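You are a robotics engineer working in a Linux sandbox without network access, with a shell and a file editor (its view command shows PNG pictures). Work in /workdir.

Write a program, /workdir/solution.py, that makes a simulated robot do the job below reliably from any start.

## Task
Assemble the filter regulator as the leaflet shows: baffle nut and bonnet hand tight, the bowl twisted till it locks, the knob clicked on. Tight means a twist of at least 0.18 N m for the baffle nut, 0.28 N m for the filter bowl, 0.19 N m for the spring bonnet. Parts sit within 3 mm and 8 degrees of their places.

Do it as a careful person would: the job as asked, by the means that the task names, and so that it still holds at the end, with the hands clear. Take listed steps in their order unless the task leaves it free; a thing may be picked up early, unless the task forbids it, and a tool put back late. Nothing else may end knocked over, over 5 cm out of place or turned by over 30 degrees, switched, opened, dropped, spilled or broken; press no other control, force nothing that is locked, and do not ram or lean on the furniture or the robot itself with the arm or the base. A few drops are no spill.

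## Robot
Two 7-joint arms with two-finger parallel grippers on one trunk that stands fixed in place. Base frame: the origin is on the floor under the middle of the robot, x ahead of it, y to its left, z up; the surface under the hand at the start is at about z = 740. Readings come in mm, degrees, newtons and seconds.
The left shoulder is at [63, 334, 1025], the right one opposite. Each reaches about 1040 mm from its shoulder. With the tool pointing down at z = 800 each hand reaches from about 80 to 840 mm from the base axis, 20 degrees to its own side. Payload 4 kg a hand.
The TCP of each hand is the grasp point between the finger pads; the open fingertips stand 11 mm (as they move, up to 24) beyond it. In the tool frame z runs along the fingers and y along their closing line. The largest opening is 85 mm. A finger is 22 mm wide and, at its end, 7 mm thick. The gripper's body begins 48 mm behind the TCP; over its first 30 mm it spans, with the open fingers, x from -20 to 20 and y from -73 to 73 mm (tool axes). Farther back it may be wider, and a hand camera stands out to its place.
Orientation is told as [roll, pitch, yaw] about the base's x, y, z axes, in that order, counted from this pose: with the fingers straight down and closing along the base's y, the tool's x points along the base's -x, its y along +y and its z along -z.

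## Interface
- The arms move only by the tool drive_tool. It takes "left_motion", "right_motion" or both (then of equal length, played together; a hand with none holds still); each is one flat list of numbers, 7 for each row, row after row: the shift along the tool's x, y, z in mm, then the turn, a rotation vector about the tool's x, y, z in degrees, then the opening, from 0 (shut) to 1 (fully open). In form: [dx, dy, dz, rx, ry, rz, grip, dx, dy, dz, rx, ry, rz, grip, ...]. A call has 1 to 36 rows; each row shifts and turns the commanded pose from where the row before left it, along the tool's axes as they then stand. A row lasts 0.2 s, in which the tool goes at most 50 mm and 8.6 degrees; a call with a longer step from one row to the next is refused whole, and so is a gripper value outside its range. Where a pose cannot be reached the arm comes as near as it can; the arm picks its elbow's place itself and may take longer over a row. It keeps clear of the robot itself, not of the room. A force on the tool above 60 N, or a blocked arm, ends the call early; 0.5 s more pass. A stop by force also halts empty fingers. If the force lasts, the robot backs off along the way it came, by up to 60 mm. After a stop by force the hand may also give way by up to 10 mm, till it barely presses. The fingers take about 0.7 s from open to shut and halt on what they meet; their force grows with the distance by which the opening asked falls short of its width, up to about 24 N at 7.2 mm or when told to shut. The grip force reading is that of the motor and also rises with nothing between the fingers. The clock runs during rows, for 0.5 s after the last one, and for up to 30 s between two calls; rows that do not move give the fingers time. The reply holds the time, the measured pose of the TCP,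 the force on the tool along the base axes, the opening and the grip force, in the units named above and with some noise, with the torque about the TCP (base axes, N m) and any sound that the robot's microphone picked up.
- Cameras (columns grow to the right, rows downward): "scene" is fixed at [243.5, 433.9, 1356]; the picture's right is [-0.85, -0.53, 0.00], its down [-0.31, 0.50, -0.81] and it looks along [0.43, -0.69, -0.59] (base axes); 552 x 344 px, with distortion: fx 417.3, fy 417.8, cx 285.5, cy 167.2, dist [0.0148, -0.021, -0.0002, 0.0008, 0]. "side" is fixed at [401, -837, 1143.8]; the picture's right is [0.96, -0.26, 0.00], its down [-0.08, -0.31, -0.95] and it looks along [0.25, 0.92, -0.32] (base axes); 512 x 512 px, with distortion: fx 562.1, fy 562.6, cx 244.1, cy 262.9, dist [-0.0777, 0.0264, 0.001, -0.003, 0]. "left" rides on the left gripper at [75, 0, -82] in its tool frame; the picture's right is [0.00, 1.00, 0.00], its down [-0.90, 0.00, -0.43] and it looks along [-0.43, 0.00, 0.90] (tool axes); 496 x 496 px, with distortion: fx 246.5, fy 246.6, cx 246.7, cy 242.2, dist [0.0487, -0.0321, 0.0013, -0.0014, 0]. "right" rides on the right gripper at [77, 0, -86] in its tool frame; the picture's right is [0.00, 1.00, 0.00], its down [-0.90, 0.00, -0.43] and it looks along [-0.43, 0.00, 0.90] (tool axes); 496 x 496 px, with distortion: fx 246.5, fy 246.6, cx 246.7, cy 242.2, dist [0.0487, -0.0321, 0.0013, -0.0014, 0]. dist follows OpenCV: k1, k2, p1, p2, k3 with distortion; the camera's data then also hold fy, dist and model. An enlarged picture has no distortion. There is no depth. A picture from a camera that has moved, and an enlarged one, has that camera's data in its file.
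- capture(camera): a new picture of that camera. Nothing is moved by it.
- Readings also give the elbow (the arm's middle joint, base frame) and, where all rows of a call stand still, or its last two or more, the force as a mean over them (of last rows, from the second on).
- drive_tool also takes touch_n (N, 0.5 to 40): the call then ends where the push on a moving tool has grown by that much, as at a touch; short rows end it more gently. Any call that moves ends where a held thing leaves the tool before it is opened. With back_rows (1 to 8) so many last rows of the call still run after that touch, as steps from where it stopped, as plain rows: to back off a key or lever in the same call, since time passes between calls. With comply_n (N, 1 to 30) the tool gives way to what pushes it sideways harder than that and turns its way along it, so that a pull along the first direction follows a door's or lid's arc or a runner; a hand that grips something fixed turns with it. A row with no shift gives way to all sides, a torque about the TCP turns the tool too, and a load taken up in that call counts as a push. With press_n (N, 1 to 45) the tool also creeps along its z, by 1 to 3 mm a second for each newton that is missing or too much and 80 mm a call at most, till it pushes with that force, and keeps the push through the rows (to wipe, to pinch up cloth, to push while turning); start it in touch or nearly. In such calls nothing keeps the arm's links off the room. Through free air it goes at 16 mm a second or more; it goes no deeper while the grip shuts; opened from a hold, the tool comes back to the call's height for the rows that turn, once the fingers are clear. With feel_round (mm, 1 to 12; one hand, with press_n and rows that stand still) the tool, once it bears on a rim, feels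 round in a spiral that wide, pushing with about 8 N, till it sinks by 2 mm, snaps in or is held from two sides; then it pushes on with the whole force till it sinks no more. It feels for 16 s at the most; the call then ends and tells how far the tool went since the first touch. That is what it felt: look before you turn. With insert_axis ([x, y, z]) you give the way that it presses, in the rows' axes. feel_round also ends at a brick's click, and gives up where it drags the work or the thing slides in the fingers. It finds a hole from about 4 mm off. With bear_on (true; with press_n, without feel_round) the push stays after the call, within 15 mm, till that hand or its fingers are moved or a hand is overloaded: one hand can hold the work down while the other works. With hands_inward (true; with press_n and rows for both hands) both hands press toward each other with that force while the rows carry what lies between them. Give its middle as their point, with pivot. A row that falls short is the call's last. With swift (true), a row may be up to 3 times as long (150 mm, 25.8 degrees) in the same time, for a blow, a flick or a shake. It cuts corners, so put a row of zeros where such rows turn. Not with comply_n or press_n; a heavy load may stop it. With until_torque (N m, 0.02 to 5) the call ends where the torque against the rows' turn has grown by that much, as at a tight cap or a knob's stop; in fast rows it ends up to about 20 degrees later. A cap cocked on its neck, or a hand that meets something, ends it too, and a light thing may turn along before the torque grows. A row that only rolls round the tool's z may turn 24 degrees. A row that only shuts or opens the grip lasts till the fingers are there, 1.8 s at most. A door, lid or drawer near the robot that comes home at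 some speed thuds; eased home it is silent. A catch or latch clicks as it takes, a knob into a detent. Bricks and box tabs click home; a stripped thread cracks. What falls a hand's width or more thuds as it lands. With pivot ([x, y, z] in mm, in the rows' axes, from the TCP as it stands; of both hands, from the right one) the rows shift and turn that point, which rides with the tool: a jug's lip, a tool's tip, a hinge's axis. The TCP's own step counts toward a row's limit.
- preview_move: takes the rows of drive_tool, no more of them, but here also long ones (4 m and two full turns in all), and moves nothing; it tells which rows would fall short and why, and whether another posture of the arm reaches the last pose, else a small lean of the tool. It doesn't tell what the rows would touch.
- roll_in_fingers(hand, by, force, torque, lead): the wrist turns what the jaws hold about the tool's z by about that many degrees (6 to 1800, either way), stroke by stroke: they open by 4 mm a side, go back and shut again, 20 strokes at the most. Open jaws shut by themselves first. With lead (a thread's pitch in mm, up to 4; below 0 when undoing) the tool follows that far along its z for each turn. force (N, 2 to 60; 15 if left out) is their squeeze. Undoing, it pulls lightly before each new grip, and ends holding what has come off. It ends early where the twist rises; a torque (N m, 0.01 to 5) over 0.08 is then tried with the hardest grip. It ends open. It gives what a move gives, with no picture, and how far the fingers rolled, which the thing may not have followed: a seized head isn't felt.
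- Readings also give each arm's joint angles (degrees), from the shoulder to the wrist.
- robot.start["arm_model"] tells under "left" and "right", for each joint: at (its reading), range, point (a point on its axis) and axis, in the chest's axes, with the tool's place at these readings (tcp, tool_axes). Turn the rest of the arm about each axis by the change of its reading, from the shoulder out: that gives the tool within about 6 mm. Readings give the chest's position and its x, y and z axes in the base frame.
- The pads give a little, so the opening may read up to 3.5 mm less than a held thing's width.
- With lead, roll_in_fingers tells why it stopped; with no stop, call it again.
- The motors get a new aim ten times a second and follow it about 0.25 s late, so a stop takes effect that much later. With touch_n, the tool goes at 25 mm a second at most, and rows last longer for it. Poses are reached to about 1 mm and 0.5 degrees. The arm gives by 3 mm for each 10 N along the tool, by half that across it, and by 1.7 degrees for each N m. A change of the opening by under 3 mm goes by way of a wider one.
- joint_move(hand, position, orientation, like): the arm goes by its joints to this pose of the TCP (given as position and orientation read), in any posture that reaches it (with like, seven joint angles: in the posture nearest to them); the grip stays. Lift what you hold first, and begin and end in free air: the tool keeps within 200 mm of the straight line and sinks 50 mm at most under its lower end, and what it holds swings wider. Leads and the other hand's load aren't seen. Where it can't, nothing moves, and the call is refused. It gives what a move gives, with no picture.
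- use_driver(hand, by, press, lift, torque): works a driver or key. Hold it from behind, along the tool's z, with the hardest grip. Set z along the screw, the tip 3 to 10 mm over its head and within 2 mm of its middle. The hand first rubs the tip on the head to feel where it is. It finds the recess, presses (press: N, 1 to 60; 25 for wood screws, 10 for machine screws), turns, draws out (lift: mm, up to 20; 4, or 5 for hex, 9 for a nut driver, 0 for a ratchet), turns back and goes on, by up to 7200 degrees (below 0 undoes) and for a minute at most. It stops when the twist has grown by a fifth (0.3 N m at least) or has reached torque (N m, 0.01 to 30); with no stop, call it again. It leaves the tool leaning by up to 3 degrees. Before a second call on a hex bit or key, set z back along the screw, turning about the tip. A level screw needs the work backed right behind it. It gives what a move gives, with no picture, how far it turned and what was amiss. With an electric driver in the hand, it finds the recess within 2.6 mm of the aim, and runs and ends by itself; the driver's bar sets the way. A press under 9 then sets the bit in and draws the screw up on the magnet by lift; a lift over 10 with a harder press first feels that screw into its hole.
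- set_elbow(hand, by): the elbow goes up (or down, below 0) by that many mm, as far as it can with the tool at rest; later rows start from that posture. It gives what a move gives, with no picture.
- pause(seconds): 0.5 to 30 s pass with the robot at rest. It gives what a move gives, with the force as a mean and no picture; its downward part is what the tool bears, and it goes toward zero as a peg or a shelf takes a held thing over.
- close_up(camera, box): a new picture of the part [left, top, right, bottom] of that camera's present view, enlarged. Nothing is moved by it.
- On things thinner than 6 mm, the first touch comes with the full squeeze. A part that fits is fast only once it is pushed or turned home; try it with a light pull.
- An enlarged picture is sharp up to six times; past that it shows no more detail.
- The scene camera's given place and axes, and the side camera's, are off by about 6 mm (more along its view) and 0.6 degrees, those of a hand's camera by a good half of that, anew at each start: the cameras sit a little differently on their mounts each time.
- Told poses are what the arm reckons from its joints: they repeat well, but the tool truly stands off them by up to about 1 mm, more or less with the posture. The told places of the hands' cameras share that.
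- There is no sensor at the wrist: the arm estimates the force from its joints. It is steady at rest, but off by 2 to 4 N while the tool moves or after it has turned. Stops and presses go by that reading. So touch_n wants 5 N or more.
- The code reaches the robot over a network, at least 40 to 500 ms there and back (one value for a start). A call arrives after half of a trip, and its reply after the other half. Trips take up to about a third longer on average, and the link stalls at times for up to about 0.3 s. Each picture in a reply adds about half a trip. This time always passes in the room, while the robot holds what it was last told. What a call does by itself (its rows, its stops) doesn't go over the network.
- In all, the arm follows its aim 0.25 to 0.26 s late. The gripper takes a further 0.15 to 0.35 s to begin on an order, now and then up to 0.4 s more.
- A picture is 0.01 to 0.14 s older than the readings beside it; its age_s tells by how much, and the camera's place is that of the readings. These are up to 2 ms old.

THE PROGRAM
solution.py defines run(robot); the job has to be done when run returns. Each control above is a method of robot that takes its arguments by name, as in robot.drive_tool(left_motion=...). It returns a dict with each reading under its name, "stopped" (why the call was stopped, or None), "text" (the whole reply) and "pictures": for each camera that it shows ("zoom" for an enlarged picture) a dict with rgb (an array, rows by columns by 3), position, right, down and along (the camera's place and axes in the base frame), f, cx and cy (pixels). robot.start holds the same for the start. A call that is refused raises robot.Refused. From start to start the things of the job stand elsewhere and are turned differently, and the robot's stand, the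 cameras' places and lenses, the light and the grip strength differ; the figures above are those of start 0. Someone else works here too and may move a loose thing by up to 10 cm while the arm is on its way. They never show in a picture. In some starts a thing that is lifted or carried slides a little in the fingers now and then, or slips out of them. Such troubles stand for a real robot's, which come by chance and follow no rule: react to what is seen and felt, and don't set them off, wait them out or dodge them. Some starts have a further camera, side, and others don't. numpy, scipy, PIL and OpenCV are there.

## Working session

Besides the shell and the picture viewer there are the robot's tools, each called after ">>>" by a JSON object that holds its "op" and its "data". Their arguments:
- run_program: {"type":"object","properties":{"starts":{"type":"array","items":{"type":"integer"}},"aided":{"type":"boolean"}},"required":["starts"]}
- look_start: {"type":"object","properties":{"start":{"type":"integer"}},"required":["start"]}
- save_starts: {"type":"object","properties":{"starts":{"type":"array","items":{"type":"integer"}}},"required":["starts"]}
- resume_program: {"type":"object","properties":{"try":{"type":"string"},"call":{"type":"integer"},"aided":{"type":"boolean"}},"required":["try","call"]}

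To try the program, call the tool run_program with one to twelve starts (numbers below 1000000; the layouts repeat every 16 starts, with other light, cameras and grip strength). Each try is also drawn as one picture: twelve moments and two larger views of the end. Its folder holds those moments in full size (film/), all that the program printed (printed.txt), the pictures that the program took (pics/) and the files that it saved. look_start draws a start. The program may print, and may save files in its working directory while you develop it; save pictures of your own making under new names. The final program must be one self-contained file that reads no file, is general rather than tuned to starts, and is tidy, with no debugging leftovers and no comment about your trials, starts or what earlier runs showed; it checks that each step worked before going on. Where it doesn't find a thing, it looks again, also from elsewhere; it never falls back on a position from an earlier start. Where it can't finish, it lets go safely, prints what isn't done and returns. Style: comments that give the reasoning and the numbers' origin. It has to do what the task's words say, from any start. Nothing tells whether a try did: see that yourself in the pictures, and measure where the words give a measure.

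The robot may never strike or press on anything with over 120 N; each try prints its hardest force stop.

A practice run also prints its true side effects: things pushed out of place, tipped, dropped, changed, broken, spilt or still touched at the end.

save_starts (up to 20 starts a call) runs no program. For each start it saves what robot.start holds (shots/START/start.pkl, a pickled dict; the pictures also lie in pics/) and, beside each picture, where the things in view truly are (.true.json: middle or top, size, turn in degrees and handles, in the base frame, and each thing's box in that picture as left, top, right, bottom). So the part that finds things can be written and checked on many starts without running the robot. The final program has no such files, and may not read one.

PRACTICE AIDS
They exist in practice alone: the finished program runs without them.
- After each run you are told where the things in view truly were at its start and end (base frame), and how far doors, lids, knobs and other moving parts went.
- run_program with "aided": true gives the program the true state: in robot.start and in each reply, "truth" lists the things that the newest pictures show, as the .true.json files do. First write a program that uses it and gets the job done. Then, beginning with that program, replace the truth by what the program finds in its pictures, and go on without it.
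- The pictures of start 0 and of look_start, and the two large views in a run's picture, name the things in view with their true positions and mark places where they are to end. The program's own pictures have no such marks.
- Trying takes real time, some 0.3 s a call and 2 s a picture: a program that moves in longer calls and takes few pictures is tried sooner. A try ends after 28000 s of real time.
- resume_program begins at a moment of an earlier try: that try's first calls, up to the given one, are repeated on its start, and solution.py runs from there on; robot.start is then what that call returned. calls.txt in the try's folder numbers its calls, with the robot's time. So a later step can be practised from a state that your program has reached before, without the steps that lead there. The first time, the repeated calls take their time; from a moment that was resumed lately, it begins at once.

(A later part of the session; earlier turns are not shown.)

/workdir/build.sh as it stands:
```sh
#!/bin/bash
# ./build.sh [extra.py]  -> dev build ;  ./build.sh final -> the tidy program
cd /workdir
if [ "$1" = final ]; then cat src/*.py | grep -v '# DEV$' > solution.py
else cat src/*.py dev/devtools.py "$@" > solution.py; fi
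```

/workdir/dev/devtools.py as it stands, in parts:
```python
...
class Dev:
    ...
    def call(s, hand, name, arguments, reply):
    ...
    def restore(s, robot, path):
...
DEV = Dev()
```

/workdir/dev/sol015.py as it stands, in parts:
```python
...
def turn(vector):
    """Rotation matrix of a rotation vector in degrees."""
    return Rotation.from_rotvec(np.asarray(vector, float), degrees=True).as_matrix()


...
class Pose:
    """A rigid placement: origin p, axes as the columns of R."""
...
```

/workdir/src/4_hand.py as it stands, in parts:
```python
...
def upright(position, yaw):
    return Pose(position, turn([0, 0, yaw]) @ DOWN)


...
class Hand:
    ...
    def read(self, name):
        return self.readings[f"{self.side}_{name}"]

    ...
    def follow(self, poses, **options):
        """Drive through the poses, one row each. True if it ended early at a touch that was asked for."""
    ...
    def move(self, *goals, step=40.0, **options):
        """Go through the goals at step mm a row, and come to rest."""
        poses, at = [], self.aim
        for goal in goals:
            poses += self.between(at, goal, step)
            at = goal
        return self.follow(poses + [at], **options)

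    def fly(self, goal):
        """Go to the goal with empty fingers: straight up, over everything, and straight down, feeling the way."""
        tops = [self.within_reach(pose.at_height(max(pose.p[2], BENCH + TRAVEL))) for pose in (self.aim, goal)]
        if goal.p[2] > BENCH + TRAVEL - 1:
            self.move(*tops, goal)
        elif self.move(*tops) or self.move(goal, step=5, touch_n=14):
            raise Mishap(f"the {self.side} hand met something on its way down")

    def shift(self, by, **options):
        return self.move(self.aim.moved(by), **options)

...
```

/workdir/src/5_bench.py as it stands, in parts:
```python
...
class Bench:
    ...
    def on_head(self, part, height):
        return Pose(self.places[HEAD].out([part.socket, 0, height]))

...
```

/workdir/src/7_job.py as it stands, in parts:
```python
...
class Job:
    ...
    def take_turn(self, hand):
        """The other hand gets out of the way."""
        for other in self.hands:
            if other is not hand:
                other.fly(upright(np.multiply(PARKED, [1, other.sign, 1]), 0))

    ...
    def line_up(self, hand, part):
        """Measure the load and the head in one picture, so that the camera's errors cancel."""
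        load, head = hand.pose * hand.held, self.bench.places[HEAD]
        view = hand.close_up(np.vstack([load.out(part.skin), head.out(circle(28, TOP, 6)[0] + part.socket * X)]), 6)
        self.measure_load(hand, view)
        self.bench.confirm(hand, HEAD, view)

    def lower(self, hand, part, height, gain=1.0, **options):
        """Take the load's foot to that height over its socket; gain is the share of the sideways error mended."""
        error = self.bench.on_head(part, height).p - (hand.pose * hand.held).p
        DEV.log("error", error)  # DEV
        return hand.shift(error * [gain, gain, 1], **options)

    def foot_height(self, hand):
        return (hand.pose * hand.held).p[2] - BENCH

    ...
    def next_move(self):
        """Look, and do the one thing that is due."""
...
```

View /workdir/pics/m1.png

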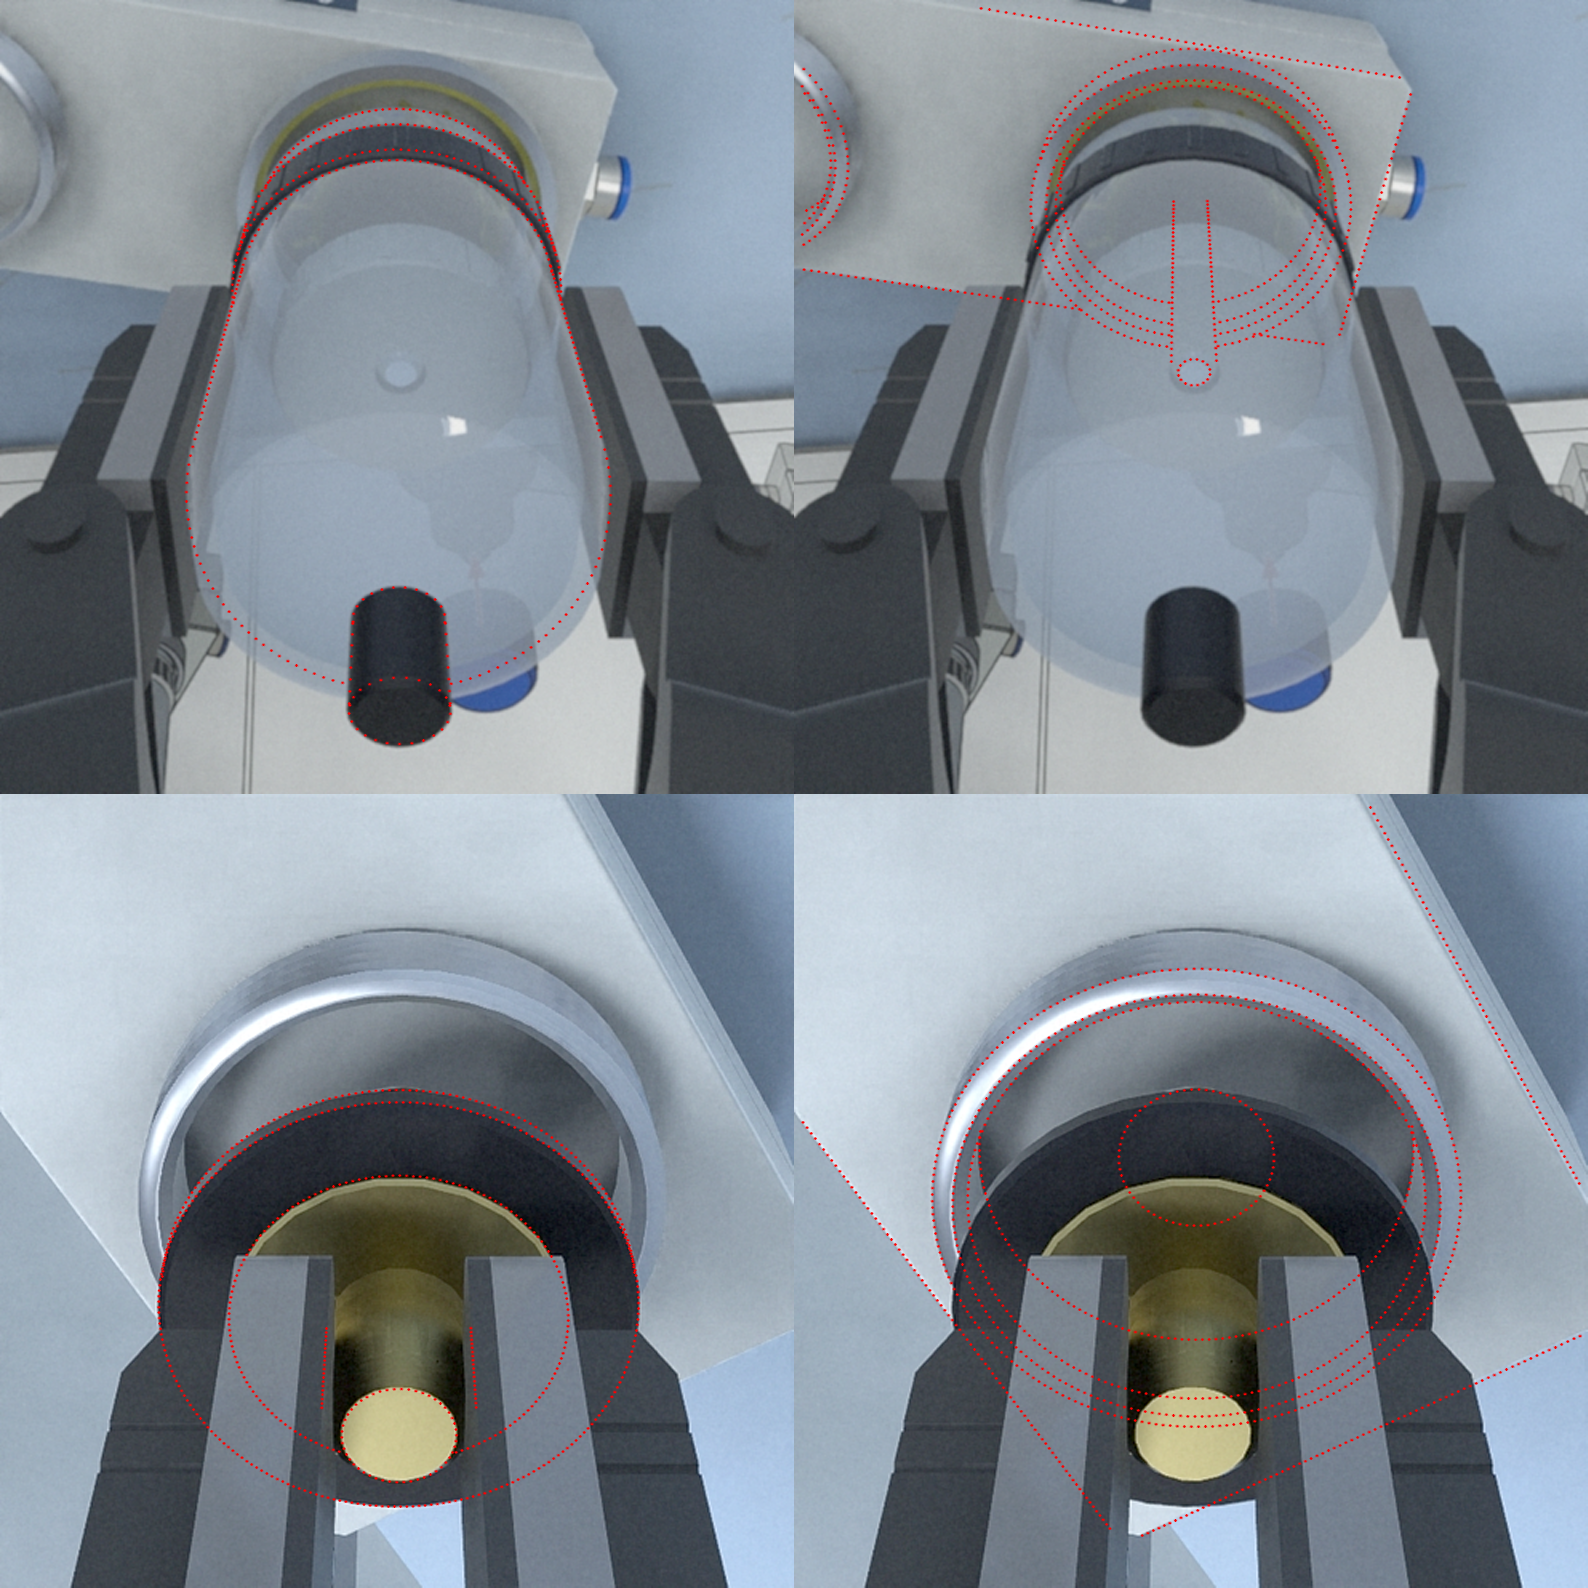

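```bash
cd /workdir; grep STATE runs/020_start14/calls.log | tr -d '\n'; echo; grep STATE runs/020_start15/calls.log | tr -d '\n'; echo; sed -n 286,292p runs/020_start14/calls.txt | cut -c1-150
cat > dev/x1.py <<'E'

def insert(self, hand, part):
    self.line_up(hand, part)
    if self.foot_height(hand) > part.mouth + 14:
        self.lower(hand, part, part.clear + 4)
        self.lower(hand, part, part.mouth + 7, 0.5, step=5, touch_n=6)
    for off in ((1.5, 0), (0, 1.5), (-1.5, 0), (0, -1.5), (1,1), (0,0)):
        self.line_up(hand, part)
        for gap in (5, 3.5):
            self.lower(hand, part, part.mouth + gap, 0.5)
        hand.shift(np.array([*off, -2.5]))
        t0 = hand.readings['time_s']
        r = hand.call("drive_tool", **{f"{hand.side}_motion": [0.,0,0,0,0,0,0] * 3}, press_n=6, feel_round=3)
        hand.aim = hand.pose
        print(off, 'foot', round(self.foot_height(hand), 1), 'err', np.round((self.bench.on_head(part, 0).p - (hand.pose * hand.held).p)[:2], 1), 'dt', round(r['time_s'] - t0, 1), r['stopped'], [l for l in r['text'].split('\n') if not l.startswith(('left', 'right', 'chest', 'time'))])
        self.lower(hand, part, part.mouth + 7, 0, step=5)
    self.line_up(hand, part)
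    raise SystemExit
Job.insert = insert
def run(robot):
    job = DEV.restore(robot, STATE)
    try: job.next_move()
    except SystemExit: pass
E
echo "STATE='/workdir/runs/020_start14/s0284.pkl'" > dev/st.py; ls runs/020_start14/s*.pkl runs/020_start15/s*.pkl | tr '\n' ' '
```

```text
   # STATE 0   # STATE 31   # STATE 52   # STATE 73   # STATE 94   # STATE 136   # STATE 162   # STATE 196   # STATE 226   # STATE 287   # STATE 332   # STATE 347   # STATE 386   # STATE 436   # STATE 467   # STATE 495   # STATE 522   # STATE 550   # STATE 602
   # STATE 0   # STATE 34   # STATE 77   # STATE 111   # STATE 141   # STATE 203   # STATE 235   # STATE 285   # STATE 316   # STATE 335   # STATE 348   # STATE 388   # STATE 401   # STATE 441   # STATE 454   # STATE 489   # STATE 516   # STATE 544   # STATE 595   # STATE 613
286 640.1 s drive_tool
287 642.4 s drive_tool
288 646.9 s drive_tool
289 651.8 s drive_tool
290 652.2 s capture
291 652.8 s capture
292 653.4 s close_up
runs/020_start14/s0000.pkl runs/020_start14/s0031.pkl runs/020_start14/s0052.pkl runs/020_start14/s0073.pkl runs/020_start14/s0094.pkl runs/020_start14/s0136.pkl runs/020_start14/s0162.pkl runs/020_start14/s0196.pkl runs/020_start14/s0226.pkl runs/020_start14/s0287.pkl runs/020_start14/s0332.pkl runs/020_start14/s0347.pkl runs/020_start14/s0386.pkl runs/020_start14/s0436.pkl runs/020_start14/s0467.pkl runs/020_start14/s0495.pkl runs/020_start14/s0522.pkl runs/020_start14/s0550.pkl runs/020_start14/s0602.pkl runs/020_start15/s0000.pkl runs/020_start15/s0034.pkl runs/020_start15/s0077.pkl runs/020_start15/s0111.pkl runs/020_start15/s0141.pkl runs/020_start15/s0203.pkl runs/020_start15/s0235.pkl runs/020_start15/s0285.pkl runs/020_start15/s0316.pkl runs/020_start15/s0335.pkl runs/020_start15/s0348.pkl runs/020_start15/s0388.pkl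 runs/020_start15/s0401.pkl runs/020_start15/s0441.pkl runs/020_start15/s0454.pkl runs/020_start15/s0489.pkl runs/020_start15/s0516.pkl runs/020_start15/s0544.pkl runs/020_start15/s0595.pkl runs/020_start15/s0613.pkl 
```

```bash
cd /workdir; echo "STATE='/workdir/runs/020_start14/s0287.pkl'" > dev/st.py; ./build.sh dev/st.py dev/x1.py
```

```text
(no output)
```

>>> {"op": "resume_program", "data": {"try": "020_start14", "call": 287, "aided": true}}

```text
start 14: the program crashed; ended at 714 s after 31 calls; force stops 0; side effects: fr bowl is still touched; picture: runs/021_start14/film.png
truly, at the start (base frame, mm): regulator head middle [680.0, 19.0, 783.0], turned -91.0 degrees; swirl ring middle [521.0, 95.0, 746.0], turned 40.0 degrees; filter element middle [602.0, 58.0, 756.0], turned 108.0 degrees; valve poppet middle [659.0, -141.0, 749.0], turned -152.0 degrees; diaphragm middle [539.0, -238.0, 748.0], turned -13.0 degrees; range spring middle [506.0, 3.0, 756.0], turned -117.0 degrees; baffle nut middle [582.0, -57.0, 745.0], turned 165.0 degrees; filter bowl middle [599.0, 118.0, 781.0], turned 88.0 degrees; spring bonnet middle [687.0, -219.0, 765.0], turned -176.0 degrees; setting knob middle [518.0, -97.0, 751.0], turned 98.0 degrees; switching valve middle [545.0, -498.0, 773.0], turned -90.0 degrees; coil spring middle [538.0, 350.0, 747.0], turned 120.0 degrees; switching valve middle [633.0, -498.0, 773.0], turned -90.0 degrees; cylinder cap middle [614.0, 316.0, 744.0], turned -55.0 degrees; switching valve middle [545.0, -562.0, 773.0], turned -90.0 degrees; coil spring middle [542.0, 400.0, 747.0], turned 50.0 degrees
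truly, at the end (base frame, mm): regulator head middle [672.0, 10.0, 783.0], turned -102.0 degrees; swirl ring middle [681.0, 49.0, 782.0], turned 25.0 degrees; filter element middle [680.0, 49.0, 801.0], turned 106.0 degrees; valve poppet middle [659.0, -141.0, 749.0], turned -152.0 degrees; diaphragm middle [539.0, -238.0, 748.0], turned -13.0 degrees; range spring middle [506.0, 3.0, 756.0], turned -117.0 degrees; baffle nut middle [680.0, 49.0, 822.0], turned 144.0 degrees; filter bowl middle [680.0, 49.0, 830.0], turned 88.0 degrees; spring bonnet middle [687.0, -219.0, 765.0], turned -176.0 degrees; setting knob middle [518.0, -97.0, 751.0], turned 98.0 degrees; regulator leaflet middle [856.0, 25.0, 873.0], turned -85.0 degrees; cylinder cap middle [692.0, 316.0, 744.0], turned 15.0 degrees; cylinder cap middle [614.0, 316.0, 744.0], turned -55.0 degrees; switching valve middle [545.0, -498.0, 773.0], turned -90.0 degrees; switching valve middle [545.0, -562.0, 773.0], turned -90.0 degrees; switching valve middle [633.0, -498.0, 773.0], turned -90.0 degrees
(1.5, 0) foot 37.0 err [-7.1 -2.7] dt 18.1 None ['the left tool went since the first touch: [4.9, 2.8, 0.0]']
Traceback (most recent call last):
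  File "solution.py", line 1518, in run
    try: job.next_move()
         ~~~~~~~~~~~~~^^
  File "solution.py", line 1408, in next_move
    self.set_on(part, grip)
    ~~~~~~~~~~~^^^^^^^^^^^^
  File "solution.py", line 1227, in set_on
    if self.insert(hand, part):
       ~~~~~~~~~~~^^^^^^^^^^^^
  File "solution.py", line 1506, in insert
    self.lower(hand, part, part.mouth + gap, 0.5)
    ~~~~~~~~~~^^^^^^^^^^^^^^^^^^^^^^^^^^^^^^^^^^^
  File "solution.py", line 1189, in lower
    return hand.shift(error * [gain, gain, 1], **options)
           ~~~~~~~~~~^^^^^^^^^^^^^^^^^^^^^^^^^^^^^^^^^^^^
  File "solution.py", line 648, in shift
    return self.move(self.aim.moved(by), **options)
           ~~~~~~~~~^^^^^^^^^^^^^^^^^^^^^^^^^^^^^^^
  File "solution.py", line 637, in move
    return self.follow(poses + [at], **options)
           ~~~~~~~~~~~^^^^^^^^^^^^^^^^^^^^^^^^^
  File "solution.py", line 618, in follow
    raise Mishap(f"the {self.side} hand fell short of its aim")
<run_path>.Mishap: the left hand fell short of its aim
```

```bash
cd /workdir; cat > dev/x1.py <<'E'

def insert(self, hand, part):
    self.line_up(hand, part)
    if self.foot_height(hand) > part.mouth + 14:
        self.lower(hand, part, part.clear + 4)
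        self.lower(hand, part, part.mouth + 7, 0.5, step=5, touch_n=6)
    err = lambda: np.round(((hand.pose * hand.held).p - self.bench.on_head(part, 0).p)[:2], 1)
    for off in OFFS:
        self.line_up(hand, part)
        for gap in (5, 3.5, 2):
            e = self.bench.on_head(part, part.mouth + gap).p + [*off, 0] - (hand.pose * hand.held).p
            hand.shift(e * [.6, .6, 1])
        e0 = err()
        hand.shift(-6 * Z, step=1.5, touch_n=6)
        print(off, e0, err(), 'foot', round(self.foot_height(hand), 1), 'tilt', np.round((hand.pose * hand.held).R[:2, 2] * 57.3, 1), end=' ')
        if self.foot_height(hand) > part.mouth - 2.5:
            t0 = hand.readings['time_s']
            r = hand.call("drive_tool", **{f"{hand.side}_motion": [0.,0,0,0,0,0,0] * 3}, press_n=5, feel_round=3)
            hand.aim = hand.pose; hand.follow([hand.aim])
            print('FEEL foot', round(self.foot_height(hand), 1), 'err', err(), 'dt', round(r['time_s'] - t0, 1), r['stopped'], [l[-30:] for l in r['text'].split('\n') if not l.startswith(('left', 'right', 'chest', 'time'))], end='')
        print()
        self.lower(hand, part, part.mouth + 7, 0, step=5)
    self.line_up(hand, part)
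    raise SystemExit
Job.insert = insert
def run(robot):
    job = DEV.restore(robot, STATE)
    try: job.next_move()
    except SystemExit: pass
OFFS = [(0,0),(1,0),(0,1),(-1,0),(0,-1),(2,0),(0,2),(-2,0),(0,-2),(1,1),(-1,-1),(1,-1),(-1,1)]
E
./build.sh dev/st.py dev/x1.py
```

```text
(no output)
```

>>> {"op": "resume_program", "data": {"try": "020_start14", "call": 287, "aided": true}}

```text
start 14: the program crashed; ended at 816 s after 102 calls; force stops 0; side effects: fr bowl is still touched; picture: runs/022_start14/film.png
truly, at the start (base frame, mm): regulator head middle [680.0, 19.0, 783.0], turned -91.0 degrees; swirl ring middle [521.0, 95.0, 746.0], turned 40.0 degrees; filter element middle [602.0, 58.0, 756.0], turned 108.0 degrees; valve poppet middle [659.0, -141.0, 749.0], turned -152.0 degrees; diaphragm middle [539.0, -238.0, 748.0], turned -13.0 degrees; range spring middle [506.0, 3.0, 756.0], turned -117.0 degrees; baffle nut middle [582.0, -57.0, 745.0], turned 165.0 degrees; filter bowl middle [599.0, 118.0, 781.0], turned 88.0 degrees; spring bonnet middle [687.0, -219.0, 765.0], turned -176.0 degrees; setting knob middle [518.0, -97.0, 751.0], turned 98.0 degrees; switching valve middle [545.0, -498.0, 773.0], turned -90.0 degrees; coil spring middle [538.0, 350.0, 747.0], turned 120.0 degrees; switching valve middle [633.0, -498.0, 773.0], turned -90.0 degrees; cylinder cap middle [614.0, 316.0, 744.0], turned -55.0 degrees; switching valve middle [545.0, -562.0, 773.0], turned -90.0 degrees; coil spring middle [542.0, 400.0, 747.0], turned 50.0 degrees
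truly, at the end (base frame, mm): regulator head middle [680.0, 18.0, 798.0], turned -98.0 degrees; swirl ring middle [686.0, 58.0, 797.0], turned 29.0 degrees; filter element middle [686.0, 59.0, 815.0], turned 110.0 degrees; valve poppet middle [659.0, -141.0, 749.0], turned -152.0 degrees; diaphragm middle [539.0, -238.0, 748.0], turned -13.0 degrees; range spring middle [506.0, 3.0, 756.0], turned -117.0 degrees; baffle nut middle [686.0, 58.0, 836.0], turned 148.0 degrees; filter bowl middle [686.0, 58.0, 832.0], turned 87.0 degrees; spring bonnet middle [687.0, -219.0, 765.0], turned -176.0 degrees; setting knob middle [518.0, -97.0, 751.0], turned 98.0 degrees; regulator leaflet middle [856.0, 25.0, 873.0], turned -85.0 degrees; cylinder cap middle [692.0, 316.0, 744.0], turned 15.0 degrees; cylinder cap middle [614.0, 316.0, 744.0], turned -55.0 degrees; switching valve middle [545.0, -498.0, 773.0], turned -90.0 degrees; switching valve middle [545.0, -562.0, 773.0], turned -90.0 degrees; switching valve middle [633.0, -498.0, 773.0], turned -90.0 degrees
 the measured one']
(0, -1) [ 0.8 -1.5] [ 1.  -1.4] foot 44.8 tilt [ 0.1 -0.2] FEEL foot 37.0 err [1.  1.7] dt 6.2 stopped in row 3 (left hand): it sank and bears again, or is held from two sides; the commanded pose is now the measured one [' first touch: [0.0, 3.1, -7.7]', 'd pose is now the measured one']
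(2, 0) [2.4 0.4] [2.1 0.1] foot 42.7 tilt [-0.1  0. ] FEEL foot 37.2 err [2.2 1. ] dt 3.0 stopped in row 3 (left hand): it sank and bears again, or is held from two sides; the commanded pose is now the measured one [' first touch: [0.3, 0.8, -5.5]', 'd pose is now the measured one']
(0, 2) [0.  2.1] [-0.1  1.9] foot 44.6 tilt [-0.1 -0.1] FEEL foot 37.0 err [1.  1.8] dt 4.1 stopped in row 3 (left hand): it sank and bears again, or is held from two sides; the commanded pose is now the measured one ['first touch: [0.8, -0.1, -7.7]', 'd pose is now the measured one']
(-2, 0) [-1.4  0.1] [-1.5 -0.1] foot 44.9 tilt [ 0.  -0.2] FEEL foot 37.1 err [0.  1.5] dt 4.5 stopped in row 3 (left hand): it sank and bears again, or is held from two sides; the commanded pose is now the measured one [' first touch: [1.6, 1.7, -7.8]', 'd pose is now the measured one']
(0, -2) [ 0.2 -2.4] [ 0.3 -2.4] foot 44.8 tilt [-0.1 -0.2] FEEL foot 37.2 err [ 1.4 -0.4] dt 5.4 stopped in row 3 (left hand): it sank and bears again, or is held from two sides; the commanded pose is now the measured one [' first touch: [1.1, 2.1, -7.7]', 'd pose is now the measured one']
(1, 1) [0.1 1. ] [0.1 1.4] foot 40.5 tilt [-0.1 -0.3] 
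(-1, -1) [-1.6 -1.1] [-0.9 -0.5] foot 40.3 tilt [-0.1 -0.2] 
Traceback (most recent call last):
  File "solution.py", line 1524, in run
    try: job.next_move()
         ~~~~~~~~~~~~~^^
  File "solution.py", line 1408, in next_move
    self.set_on(part, grip)
    ~~~~~~~~~~~^^^^^^^^^^^^
  File "solution.py", line 1227, in set_on
    if self.insert(hand, part):
       ~~~~~~~~~~~^^^^^^^^^^^^
  File "solution.py", line 1505, in insert
    self.line_up(hand, part)
    ~~~~~~~~~~~~^^^^^^^^^^^^
  File "solution.py", line 1183, in line_up
    self.bench.confirm(hand, HEAD, view)
    ~~~~~~~~~~~~~~~~~~^^^^^^^^^^^^^^^^^^
  File "solution.py", line 821, in confirm
    raise Mishap(f"the {part.name} is not where it was")
<run_path>.Mishap: the head is not where it was
```

```bash
cd /workdir; head -5 runs/022_start14/printed.txt | cut -c1-130; sed -i "s/r\['stopped'\], \[l.*end='')/(r['stopped'] or '')[28:70], end='')/" dev/x1.py; grep -n FEEL dev/x1.py | cut -c1-250; echo "STATE='/workdir/runs/020_start15/s0316.pkl'" > dev/st.py;  echo "STATE='/workdir/runs/020_start15/s0348.pkl'" > dev/st.py; ./build.sh dev/st.py dev/x1.py
```

```text
(0, 0) [-0.2 -0.1] [0.1 0.3] foot 40.6 tilt [ 0.3 -0.1] 
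(1, 0) [0.6 0.2] [ 0.7 -0.1] foot 40.3 tilt [ 0.2 -0.2] 
(0, 1) [0.1 0.6] [0.1 0.7] foot 40.3 tilt [ 0.2 -0.1] 
(-1, 0) [-0.7  0.1] [-0.3 -0.4] foot 45.0 tilt [ 0.2 -0.1] FEEL foot 37.2 err [-0.6 -0.5] dt 3.3 stopped in row 3 (left hand): it 
(0, -1) [ 0.8 -1.5] [ 1.  -1.4] foot 44.8 tilt [ 0.1 -0.2] FEEL foot 37.0 err [1.  1.7] dt 6.2 stopped in row 3 (left hand): it sa
20:            print('FEEL foot', round(self.foot_height(hand), 1), 'err', err(), 'dt', round(r['time_s'] - t0, 1), (r['stopped'] or '')[28:70], end='')
```

>>> {"op": "resume_program", "data": {"try": "020_start15", "call": 348, "aided": true}}

```text
start 15: the program ran to its end; ended at 1051 s after 110 calls; force stops 0; side effects: fr diaphragm is still touched; picture: runs/023_start15/film.png
truly, at the start (base frame, mm): regulator head middle [723.0, -138.0, 783.0], turned -89.0 degrees; swirl ring middle [606.0, -287.0, 746.0], turned -4.0 degrees; filter element middle [594.0, 141.0, 756.0], turned -117.0 degrees; valve poppet middle [628.0, -161.0, 749.0], turned -74.0 degrees; diaphragm middle [596.0, -225.0, 748.0], turned -103.0 degrees; range spring middle [652.0, -7.0, 756.0], turned 75.0 degrees; baffle nut middle [584.0, 53.0, 745.0], turned 96.0 degrees; filter bowl middle [655.0, 67.0, 781.0], turned 34.0 degrees; spring bonnet middle [720.0, -304.0, 765.0], turned 11.0 degrees; setting knob middle [786.0, -88.0, 751.0], turned -88.0 degrees; coil spring middle [588.0, 250.0, 747.0], turned 120.0 degrees; cylinder cap middle [664.0, 216.0, 744.0], turned -55.0 degrees; coil spring middle [592.0, 300.0, 747.0], turned 50.0 degrees; cylinder cap middle [660.0, 288.0, 744.0], turned -90.0 degrees; cylinder cap middle [742.0, 216.0, 744.0], turned 15.0 degrees;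 coil spring middle [588.0, 350.0, 747.0], turned -20.0 degrees
truly, at the end (base frame, mm): regulator head middle [550.0, -73.0, 783.0], turned -94.0 degrees; swirl ring middle [553.0, -33.0, 782.0], turned -3.0 degrees; filter element middle [553.0, -32.0, 801.0], turned -120.0 degrees; valve poppet middle [548.0, -113.0, 767.0], turned -109.0 degrees; diaphragm middle [549.0, -113.0, 802.0], turned -146.0 degrees; range spring middle [652.0, -7.0, 756.0], turned 75.0 degrees; baffle nut middle [553.0, -33.0, 822.0], turned 77.0 degrees; filter bowl middle [553.0, -33.0, 817.0], turned -60.0 degrees; spring bonnet middle [720.0, -304.0, 765.0], turned 11.0 degrees; setting knob middle [786.0, -88.0, 751.0], turned -88.0 degrees; coil spring middle [592.0, 400.0, 747.0], turned -90.0 degrees; thin piston middle [592.0, 460.0, 750.0], turned -90.0 degrees; coil spring middle [588.0, 350.0, 747.0], turned -20.0 degrees; coil spring middle [592.0, 300.0, 747.0], turned 50.0 degrees; coil spring middle [588.0, 250.0, 747.0], turned 120.0 degrees; cylinder cap middle [664.0, 216.0, 744.0], turned -55.0 degrees
(0, 0) [-0.2 -0.5] [ 0.1 -0.6] foot 42.1 tilt [-0.1  0.2] 
(1, 0) [ 1.1 -0.2] [0.9 0. ] foot 41.5 tilt [-0.   0.4] 
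(0, 1) [-0.   0.6] [0.2 0.3] foot 41.4 tilt [0.  0.4] 
(-1, 0) [-1.2 -0. ] [-0.   0.1] foot 42.7 tilt [-0.2  0.3] 
(0, -1) [ 0.3 -0.9] [ 0.3 -1.2] foot 41.8 tilt [-0.1  0.3] 
(2, 0) [1.5 0.6] [2.  0.1] foot 45.6 tilt [-0.   0.3] FEEL foot 35.9 err [ 1.4 -0.6] dt 4.6 ): it sank and bears again, or is held fro
(0, 2) [-0.3  1.6] [0.2 2.5] foot 46.0 tilt [0.2 0.1] FEEL foot 35.7 err [-0.3 -0.2] dt 5.6 ): it sank and bears again, or is held fro
(-2, 0) [-1.9  0.3] [-1.6  0.3] foot 45.5 tilt [0.2 0.1] FEEL foot 36.6 err [0.  2.5] dt 7.3 ): it sank and bears again, or is held fro
(0, -2) [-0.  -1.6] [ 0.3 -1.2] foot 44.3 tilt [ 1.6 -0.8] FEEL foot 35.6 err [1.2 1.3] dt 18.8 
(1, 1) [1.3 0.8] [1.1 1. ] foot 45.3 tilt [-0.3  0.1] FEEL foot 35.6 err [ 0.5 -0.3] dt 4.5 ): it sank and bears again, or is held fro
(-1, -1) [-1. -1.] [ 0.1 -0.6] foot 42.3 tilt [-0.2  0.4] 
(1, -1) [ 1.1 -0.7] [ 1.3 -0.9] foot 42.5 tilt [-0.2  0.2] 
(-1, 1) [-0.5  1.1] [-0.8  0.8] foot 45.3 tilt [-0.1  0.1] FEEL foot 36.0 err [4.  1.6] dt 7.2 ): it sank and bears again, or is held fro
```

```bash
cd /workdir; grep -E "poppet" runs/020_start16/calls.log | sed -n 12,30p | cut -c1-170; ls runs/020_start16/v03*.pkl | tr '\n' ' '; cat runs/020_start16/truth* 2>/dev/null | head -c 600; ls runs/020_start16 | grep -v -E '^[fvs][0-9]' 
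```

```text
   # fit 121 valve poppet [642.2, -80.3, 0.0] d [0.0, -0.2, 0.0] q 0.4 | true-fit [1.8, 1.3, -0.0]
   # fit 134 valve poppet [642.2, -79.8, 0.0] d [-0.0, 0.4, 0.0] q 0.43 | true-fit [1.8, 0.8, -0.0]
   # set on valve poppet right gap 8.0
   # fit 135 valve poppet [642.9, -79.2, 0.0] d [0.7, 0.7, -0.0] q 0.63 | true-fit [1.1, 0.2, -0.0]
   # MISHAP the valve poppet slipped out of the fingers
   # fit 142 valve poppet [649.4, -5.6, 18.0] d [-3.1, 3.4, -0.0] q 0.02 | true-fit [9.6, -76.4, -20.0] TILT 90
   # MISHAP the valve poppet is not seated
   # fit 148 valve poppet [652.8, -81.2, -0.0] d [-1.7, 2.8, -0.0] q 0.18 | true-fit [6.2, -0.8, -2.0] TILT 90
   # fit 149 valve poppet [792.5, 225.5, 0.0] d [-9.0, 9.5, 0.0] q 0.03 | true-fit [-133.5, -307.5, -2.0] TILT 90
   # fit 150 valve poppet [653.8, -79.7, -0.0] d [-3.7, 1.3, -0.0] q 0.04 | true-fit [5.2, -2.3, -2.0] TILT 90
   # fit 151 valve poppet [539.2, 253.1, -0.0] d [1.7, 2.6, -0.0] q 0.07 | true-fit [119.8, -335.1, -2.0] TILT 90
   # fit 152 valve poppet [806.3, -335.0, 0.0] d [0.3, -6.5, 0.0] q 0.06 | true-fit [-147.3, 253.0, -2.0] TILT 90
   # fit 158 valve poppet [650.8, -84.4, -0.0] d [-2.2, 1.1, -0.0] q 0.18 | true-fit [8.2, 2.4, -2.0] TILT 90
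   # fit 159 valve poppet [720.8, 99.1, 0.0] d [-5.7, -2.9, 0.0] q 0.07 | true-fit [-61.8, -181.1, -2.0] TILT 90
   # fit 160 valve poppet [717.5, -85.7, -0.0] d [-1.5, 1.3, -0.0] q 0.09 | true-fit [-58.5, 3.7, -2.0] TILT 90
   # fit 161 valve poppet [774.3, -10.0, -0.0] d [-7.7, -7.0, -0.0] q 0.11 | true-fit [-115.3, -72.0, -2.0] TILT 90
   # fit 162 valve poppet [777.6, 115.4, -0.0] d [12.1, 11.9, -0.0] q 0.0 | true-fit [-118.6, -197.4, -2.0] TILT 90
   # fit 168 valve poppet [653.9, -85.1, -0.0] d [-2.1, 1.9, -0.0] q 0.17 | true-fit [5.1, 3.1, -2.0] TILT 90
   # fit 169 valve poppet [835.9, 155.2, -0.0] d [-4.6, -2.3, -0.0] q 0.05 | true-fit [-176.9, -237.2, -2.0] TILT 90
runs/020_start16/v0323.pkl runs/020_start16/v0324.pkl runs/020_start16/v0343.pkl runs/020_start16/v0344.pkl runs/020_start16/v0357.pkl runs/020_start16/v0358.pkl runs/020_start16/v0371.pkl runs/020_start16/v0372.pkl runs/020_start16/v0385.pkl runs/020_start16/v0386.pkl runs/020_start16/v0399.pkl calls.log
calls.txt
film
film.png
pics
printed.txt
solution.py
```

```bash
cd /workdir; cp -r src dev/src_020; cat > dev/x2.py <<'E'

def run(robot):
    job = Job(robot)
    for hand in job.hands:
        print(robot.start['arm_model'][hand.side]['range'])
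    job.hands[0].fly(upright([630, 170, 1030], 0)); job.hands[1].fly(upright([630, -170, 1030], 0))
    for hand in job.hands:
        job.take_turn(hand)
        for x, y in ((500, 250), (500, 0), (500, -150), (620, 250), (620, 0), (620, -150), (740, 200), (740, 0)):
            out = []
            for yaw, lean in ((0, 0), (180, -50), (0, 40), (0,0)):
                try:
                    hand.move(Pose([x, y * hand.sign, 900], upright([0, 0, 0], yaw).R @ turn(-lean * Y)))
                    out.append(np.round(hand.read('joint angles')[4:]).astype(int).tolist())
                except Mishap as m:
                    out.append('FAIL' + str(np.round(hand.read('joint angles')[4:]).astype(int).tolist()))
            print(hand.side, x, y, *out)
E
./build.sh dev/x2.py
```

```text
(no output)
```

>>> {"op": "run_program", "data": {"starts": [3], "aided": true}}

```text
start 3: the program ran to its end; ended at 275 s after 68 calls; force stops 0; side effects: none; picture: runs/024_start3/film.png
truly, at the start (base frame, mm): regulator head middle [687.0, -7.0, 783.0], turned -64.0 degrees; swirl ring middle [579.0, 71.0, 746.0], turned 40.0 degrees; filter element middle [586.0, -47.0, 756.0], turned 31.0 degrees; valve poppet middle [527.0, -79.0, 749.0], turned -175.0 degrees; diaphragm middle [668.0, 130.0, 748.0], turned 103.0 degrees; range spring middle [779.0, -262.0, 756.0], turned 159.0 degrees; baffle nut middle [792.0, -104.0, 745.0], turned -121.0 degrees; filter bowl middle [650.0, 246.0, 781.0], turned 172.0 degrees; spring bonnet middle [568.0, -178.0, 765.0], turned -63.0 degrees; setting knob middle [654.0, -228.0, 751.0], turned -111.0 degrees; coil spring middle [588.0, 350.0, 747.0], turned 120.0 degrees
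truly, at the end (base frame, mm): regulator head middle [687.0, -7.0, 783.0], turned -64.0 degrees; swirl ring middle [579.0, 71.0, 746.0], turned 40.0 degrees; filter element middle [586.0, -47.0, 756.0], turned 31.0 degrees; valve poppet middle [527.0, -79.0, 749.0], turned -175.0 degrees; diaphragm middle [668.0, 130.0, 748.0], turned 103.0 degrees; range spring middle [779.0, -262.0, 756.0], turned 159.0 degrees; baffle nut middle [792.0, -104.0, 745.0], turned -121.0 degrees; filter bowl middle [650.0, 246.0, 781.0], turned 172.0 degrees; spring bonnet middle [568.0, -178.0, 765.0], turned -63.0 degrees; setting knob middle [654.0, -228.0, 751.0], turned -111.0 degrees; regulator leaflet middle [946.0, -2.0, 873.0], turned -91.0 degrees; coil spring middle [588.0, 450.0, 747.0], turned -20.0 degrees; coil spring middle [592.0, 400.0, 747.0], turned 50.0 degrees; coil spring middle [588.0, 350.0, 747.0], turned 120.0 degrees; coil spring middle [592.0, 500.0, 747.0], turned -90.0 degrees; thin piston middle [592.0, 560.0, 750.0], turned -90.0 degrees
[[-175.0, 175.0], [-126.0, 126.0], [-175.0, 175.0], [2.0, 145.0], [-175.0, 175.0], [-117.0, 117.0], [-175.0, 175.0]]
[[-175.0, 175.0], [-126.0, 126.0], [-175.0, 175.0], [2.0, 145.0], [-175.0, 175.0], [-117.0, 117.0], [-175.0, 175.0]]
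left 500 250 [16, 55, 155] [121, 90, -123] [112, 45, 58] [49, 71, 127]
left 500 0 [48, 78, 110] [94, 45, -140] [78, 42, 62] [33, 70, 120]
left 500 -150 [34, 83, 118] [43, 31, -102] [61, 51, 76] [28, 82, 120]
left 620 250 [28, 70, 153] [-14, -26, 1] [65, -12, 99] [34, 72, 150]
left 620 0 [34, 83, 135] [23, 3, -73] [66, 32, 84] [30, 82, 136]
left 620 -150 FAIL[31, 103, 141] [31, 29, -83] [58, 50, 92] FAIL[33, 98, 138]
left 740 200 [26, 90, 162] [-15, -11, -4] [66, 18, 107] [35, 92, 160]
left 740 0 FAIL[36, 103, 161] [21, 10, -62] [62, 39, 104] FAIL[39, 95, 152]
right 500 250 [38, 63, 135] [120, 91, -123] [112, 46, 58] [49, 71, 126]
right 500 0 [49, 78, 110] [95, 45, -141] [79, 41, 61] [33, 70, 120]
right 500 -150 [34, 83, 118] [43, 32, -102] [62, 51, 76] [28, 82, 120]
right 620 250 [28, 70, 153] [-14, -26, 0] [65, -12, 98] [125, -85, 28]
right 620 0 [120, -94, -6] [84, -46, -158] [89, -64, 17] [105, -102, -3]
right 620 -150 FAIL[94, -105, -38] FAIL[93, -66, -176] [95, -70, -13] FAIL[92, -101, -41]
right 740 200 [96, -105, 5] [62, -56, -123] [59, -92, 32] [82, -109, 5]
right 740 0 FAIL[76, -105, -19] [75, -60, -167] [65, -85, 4] FAIL[67, -98, -27]
```

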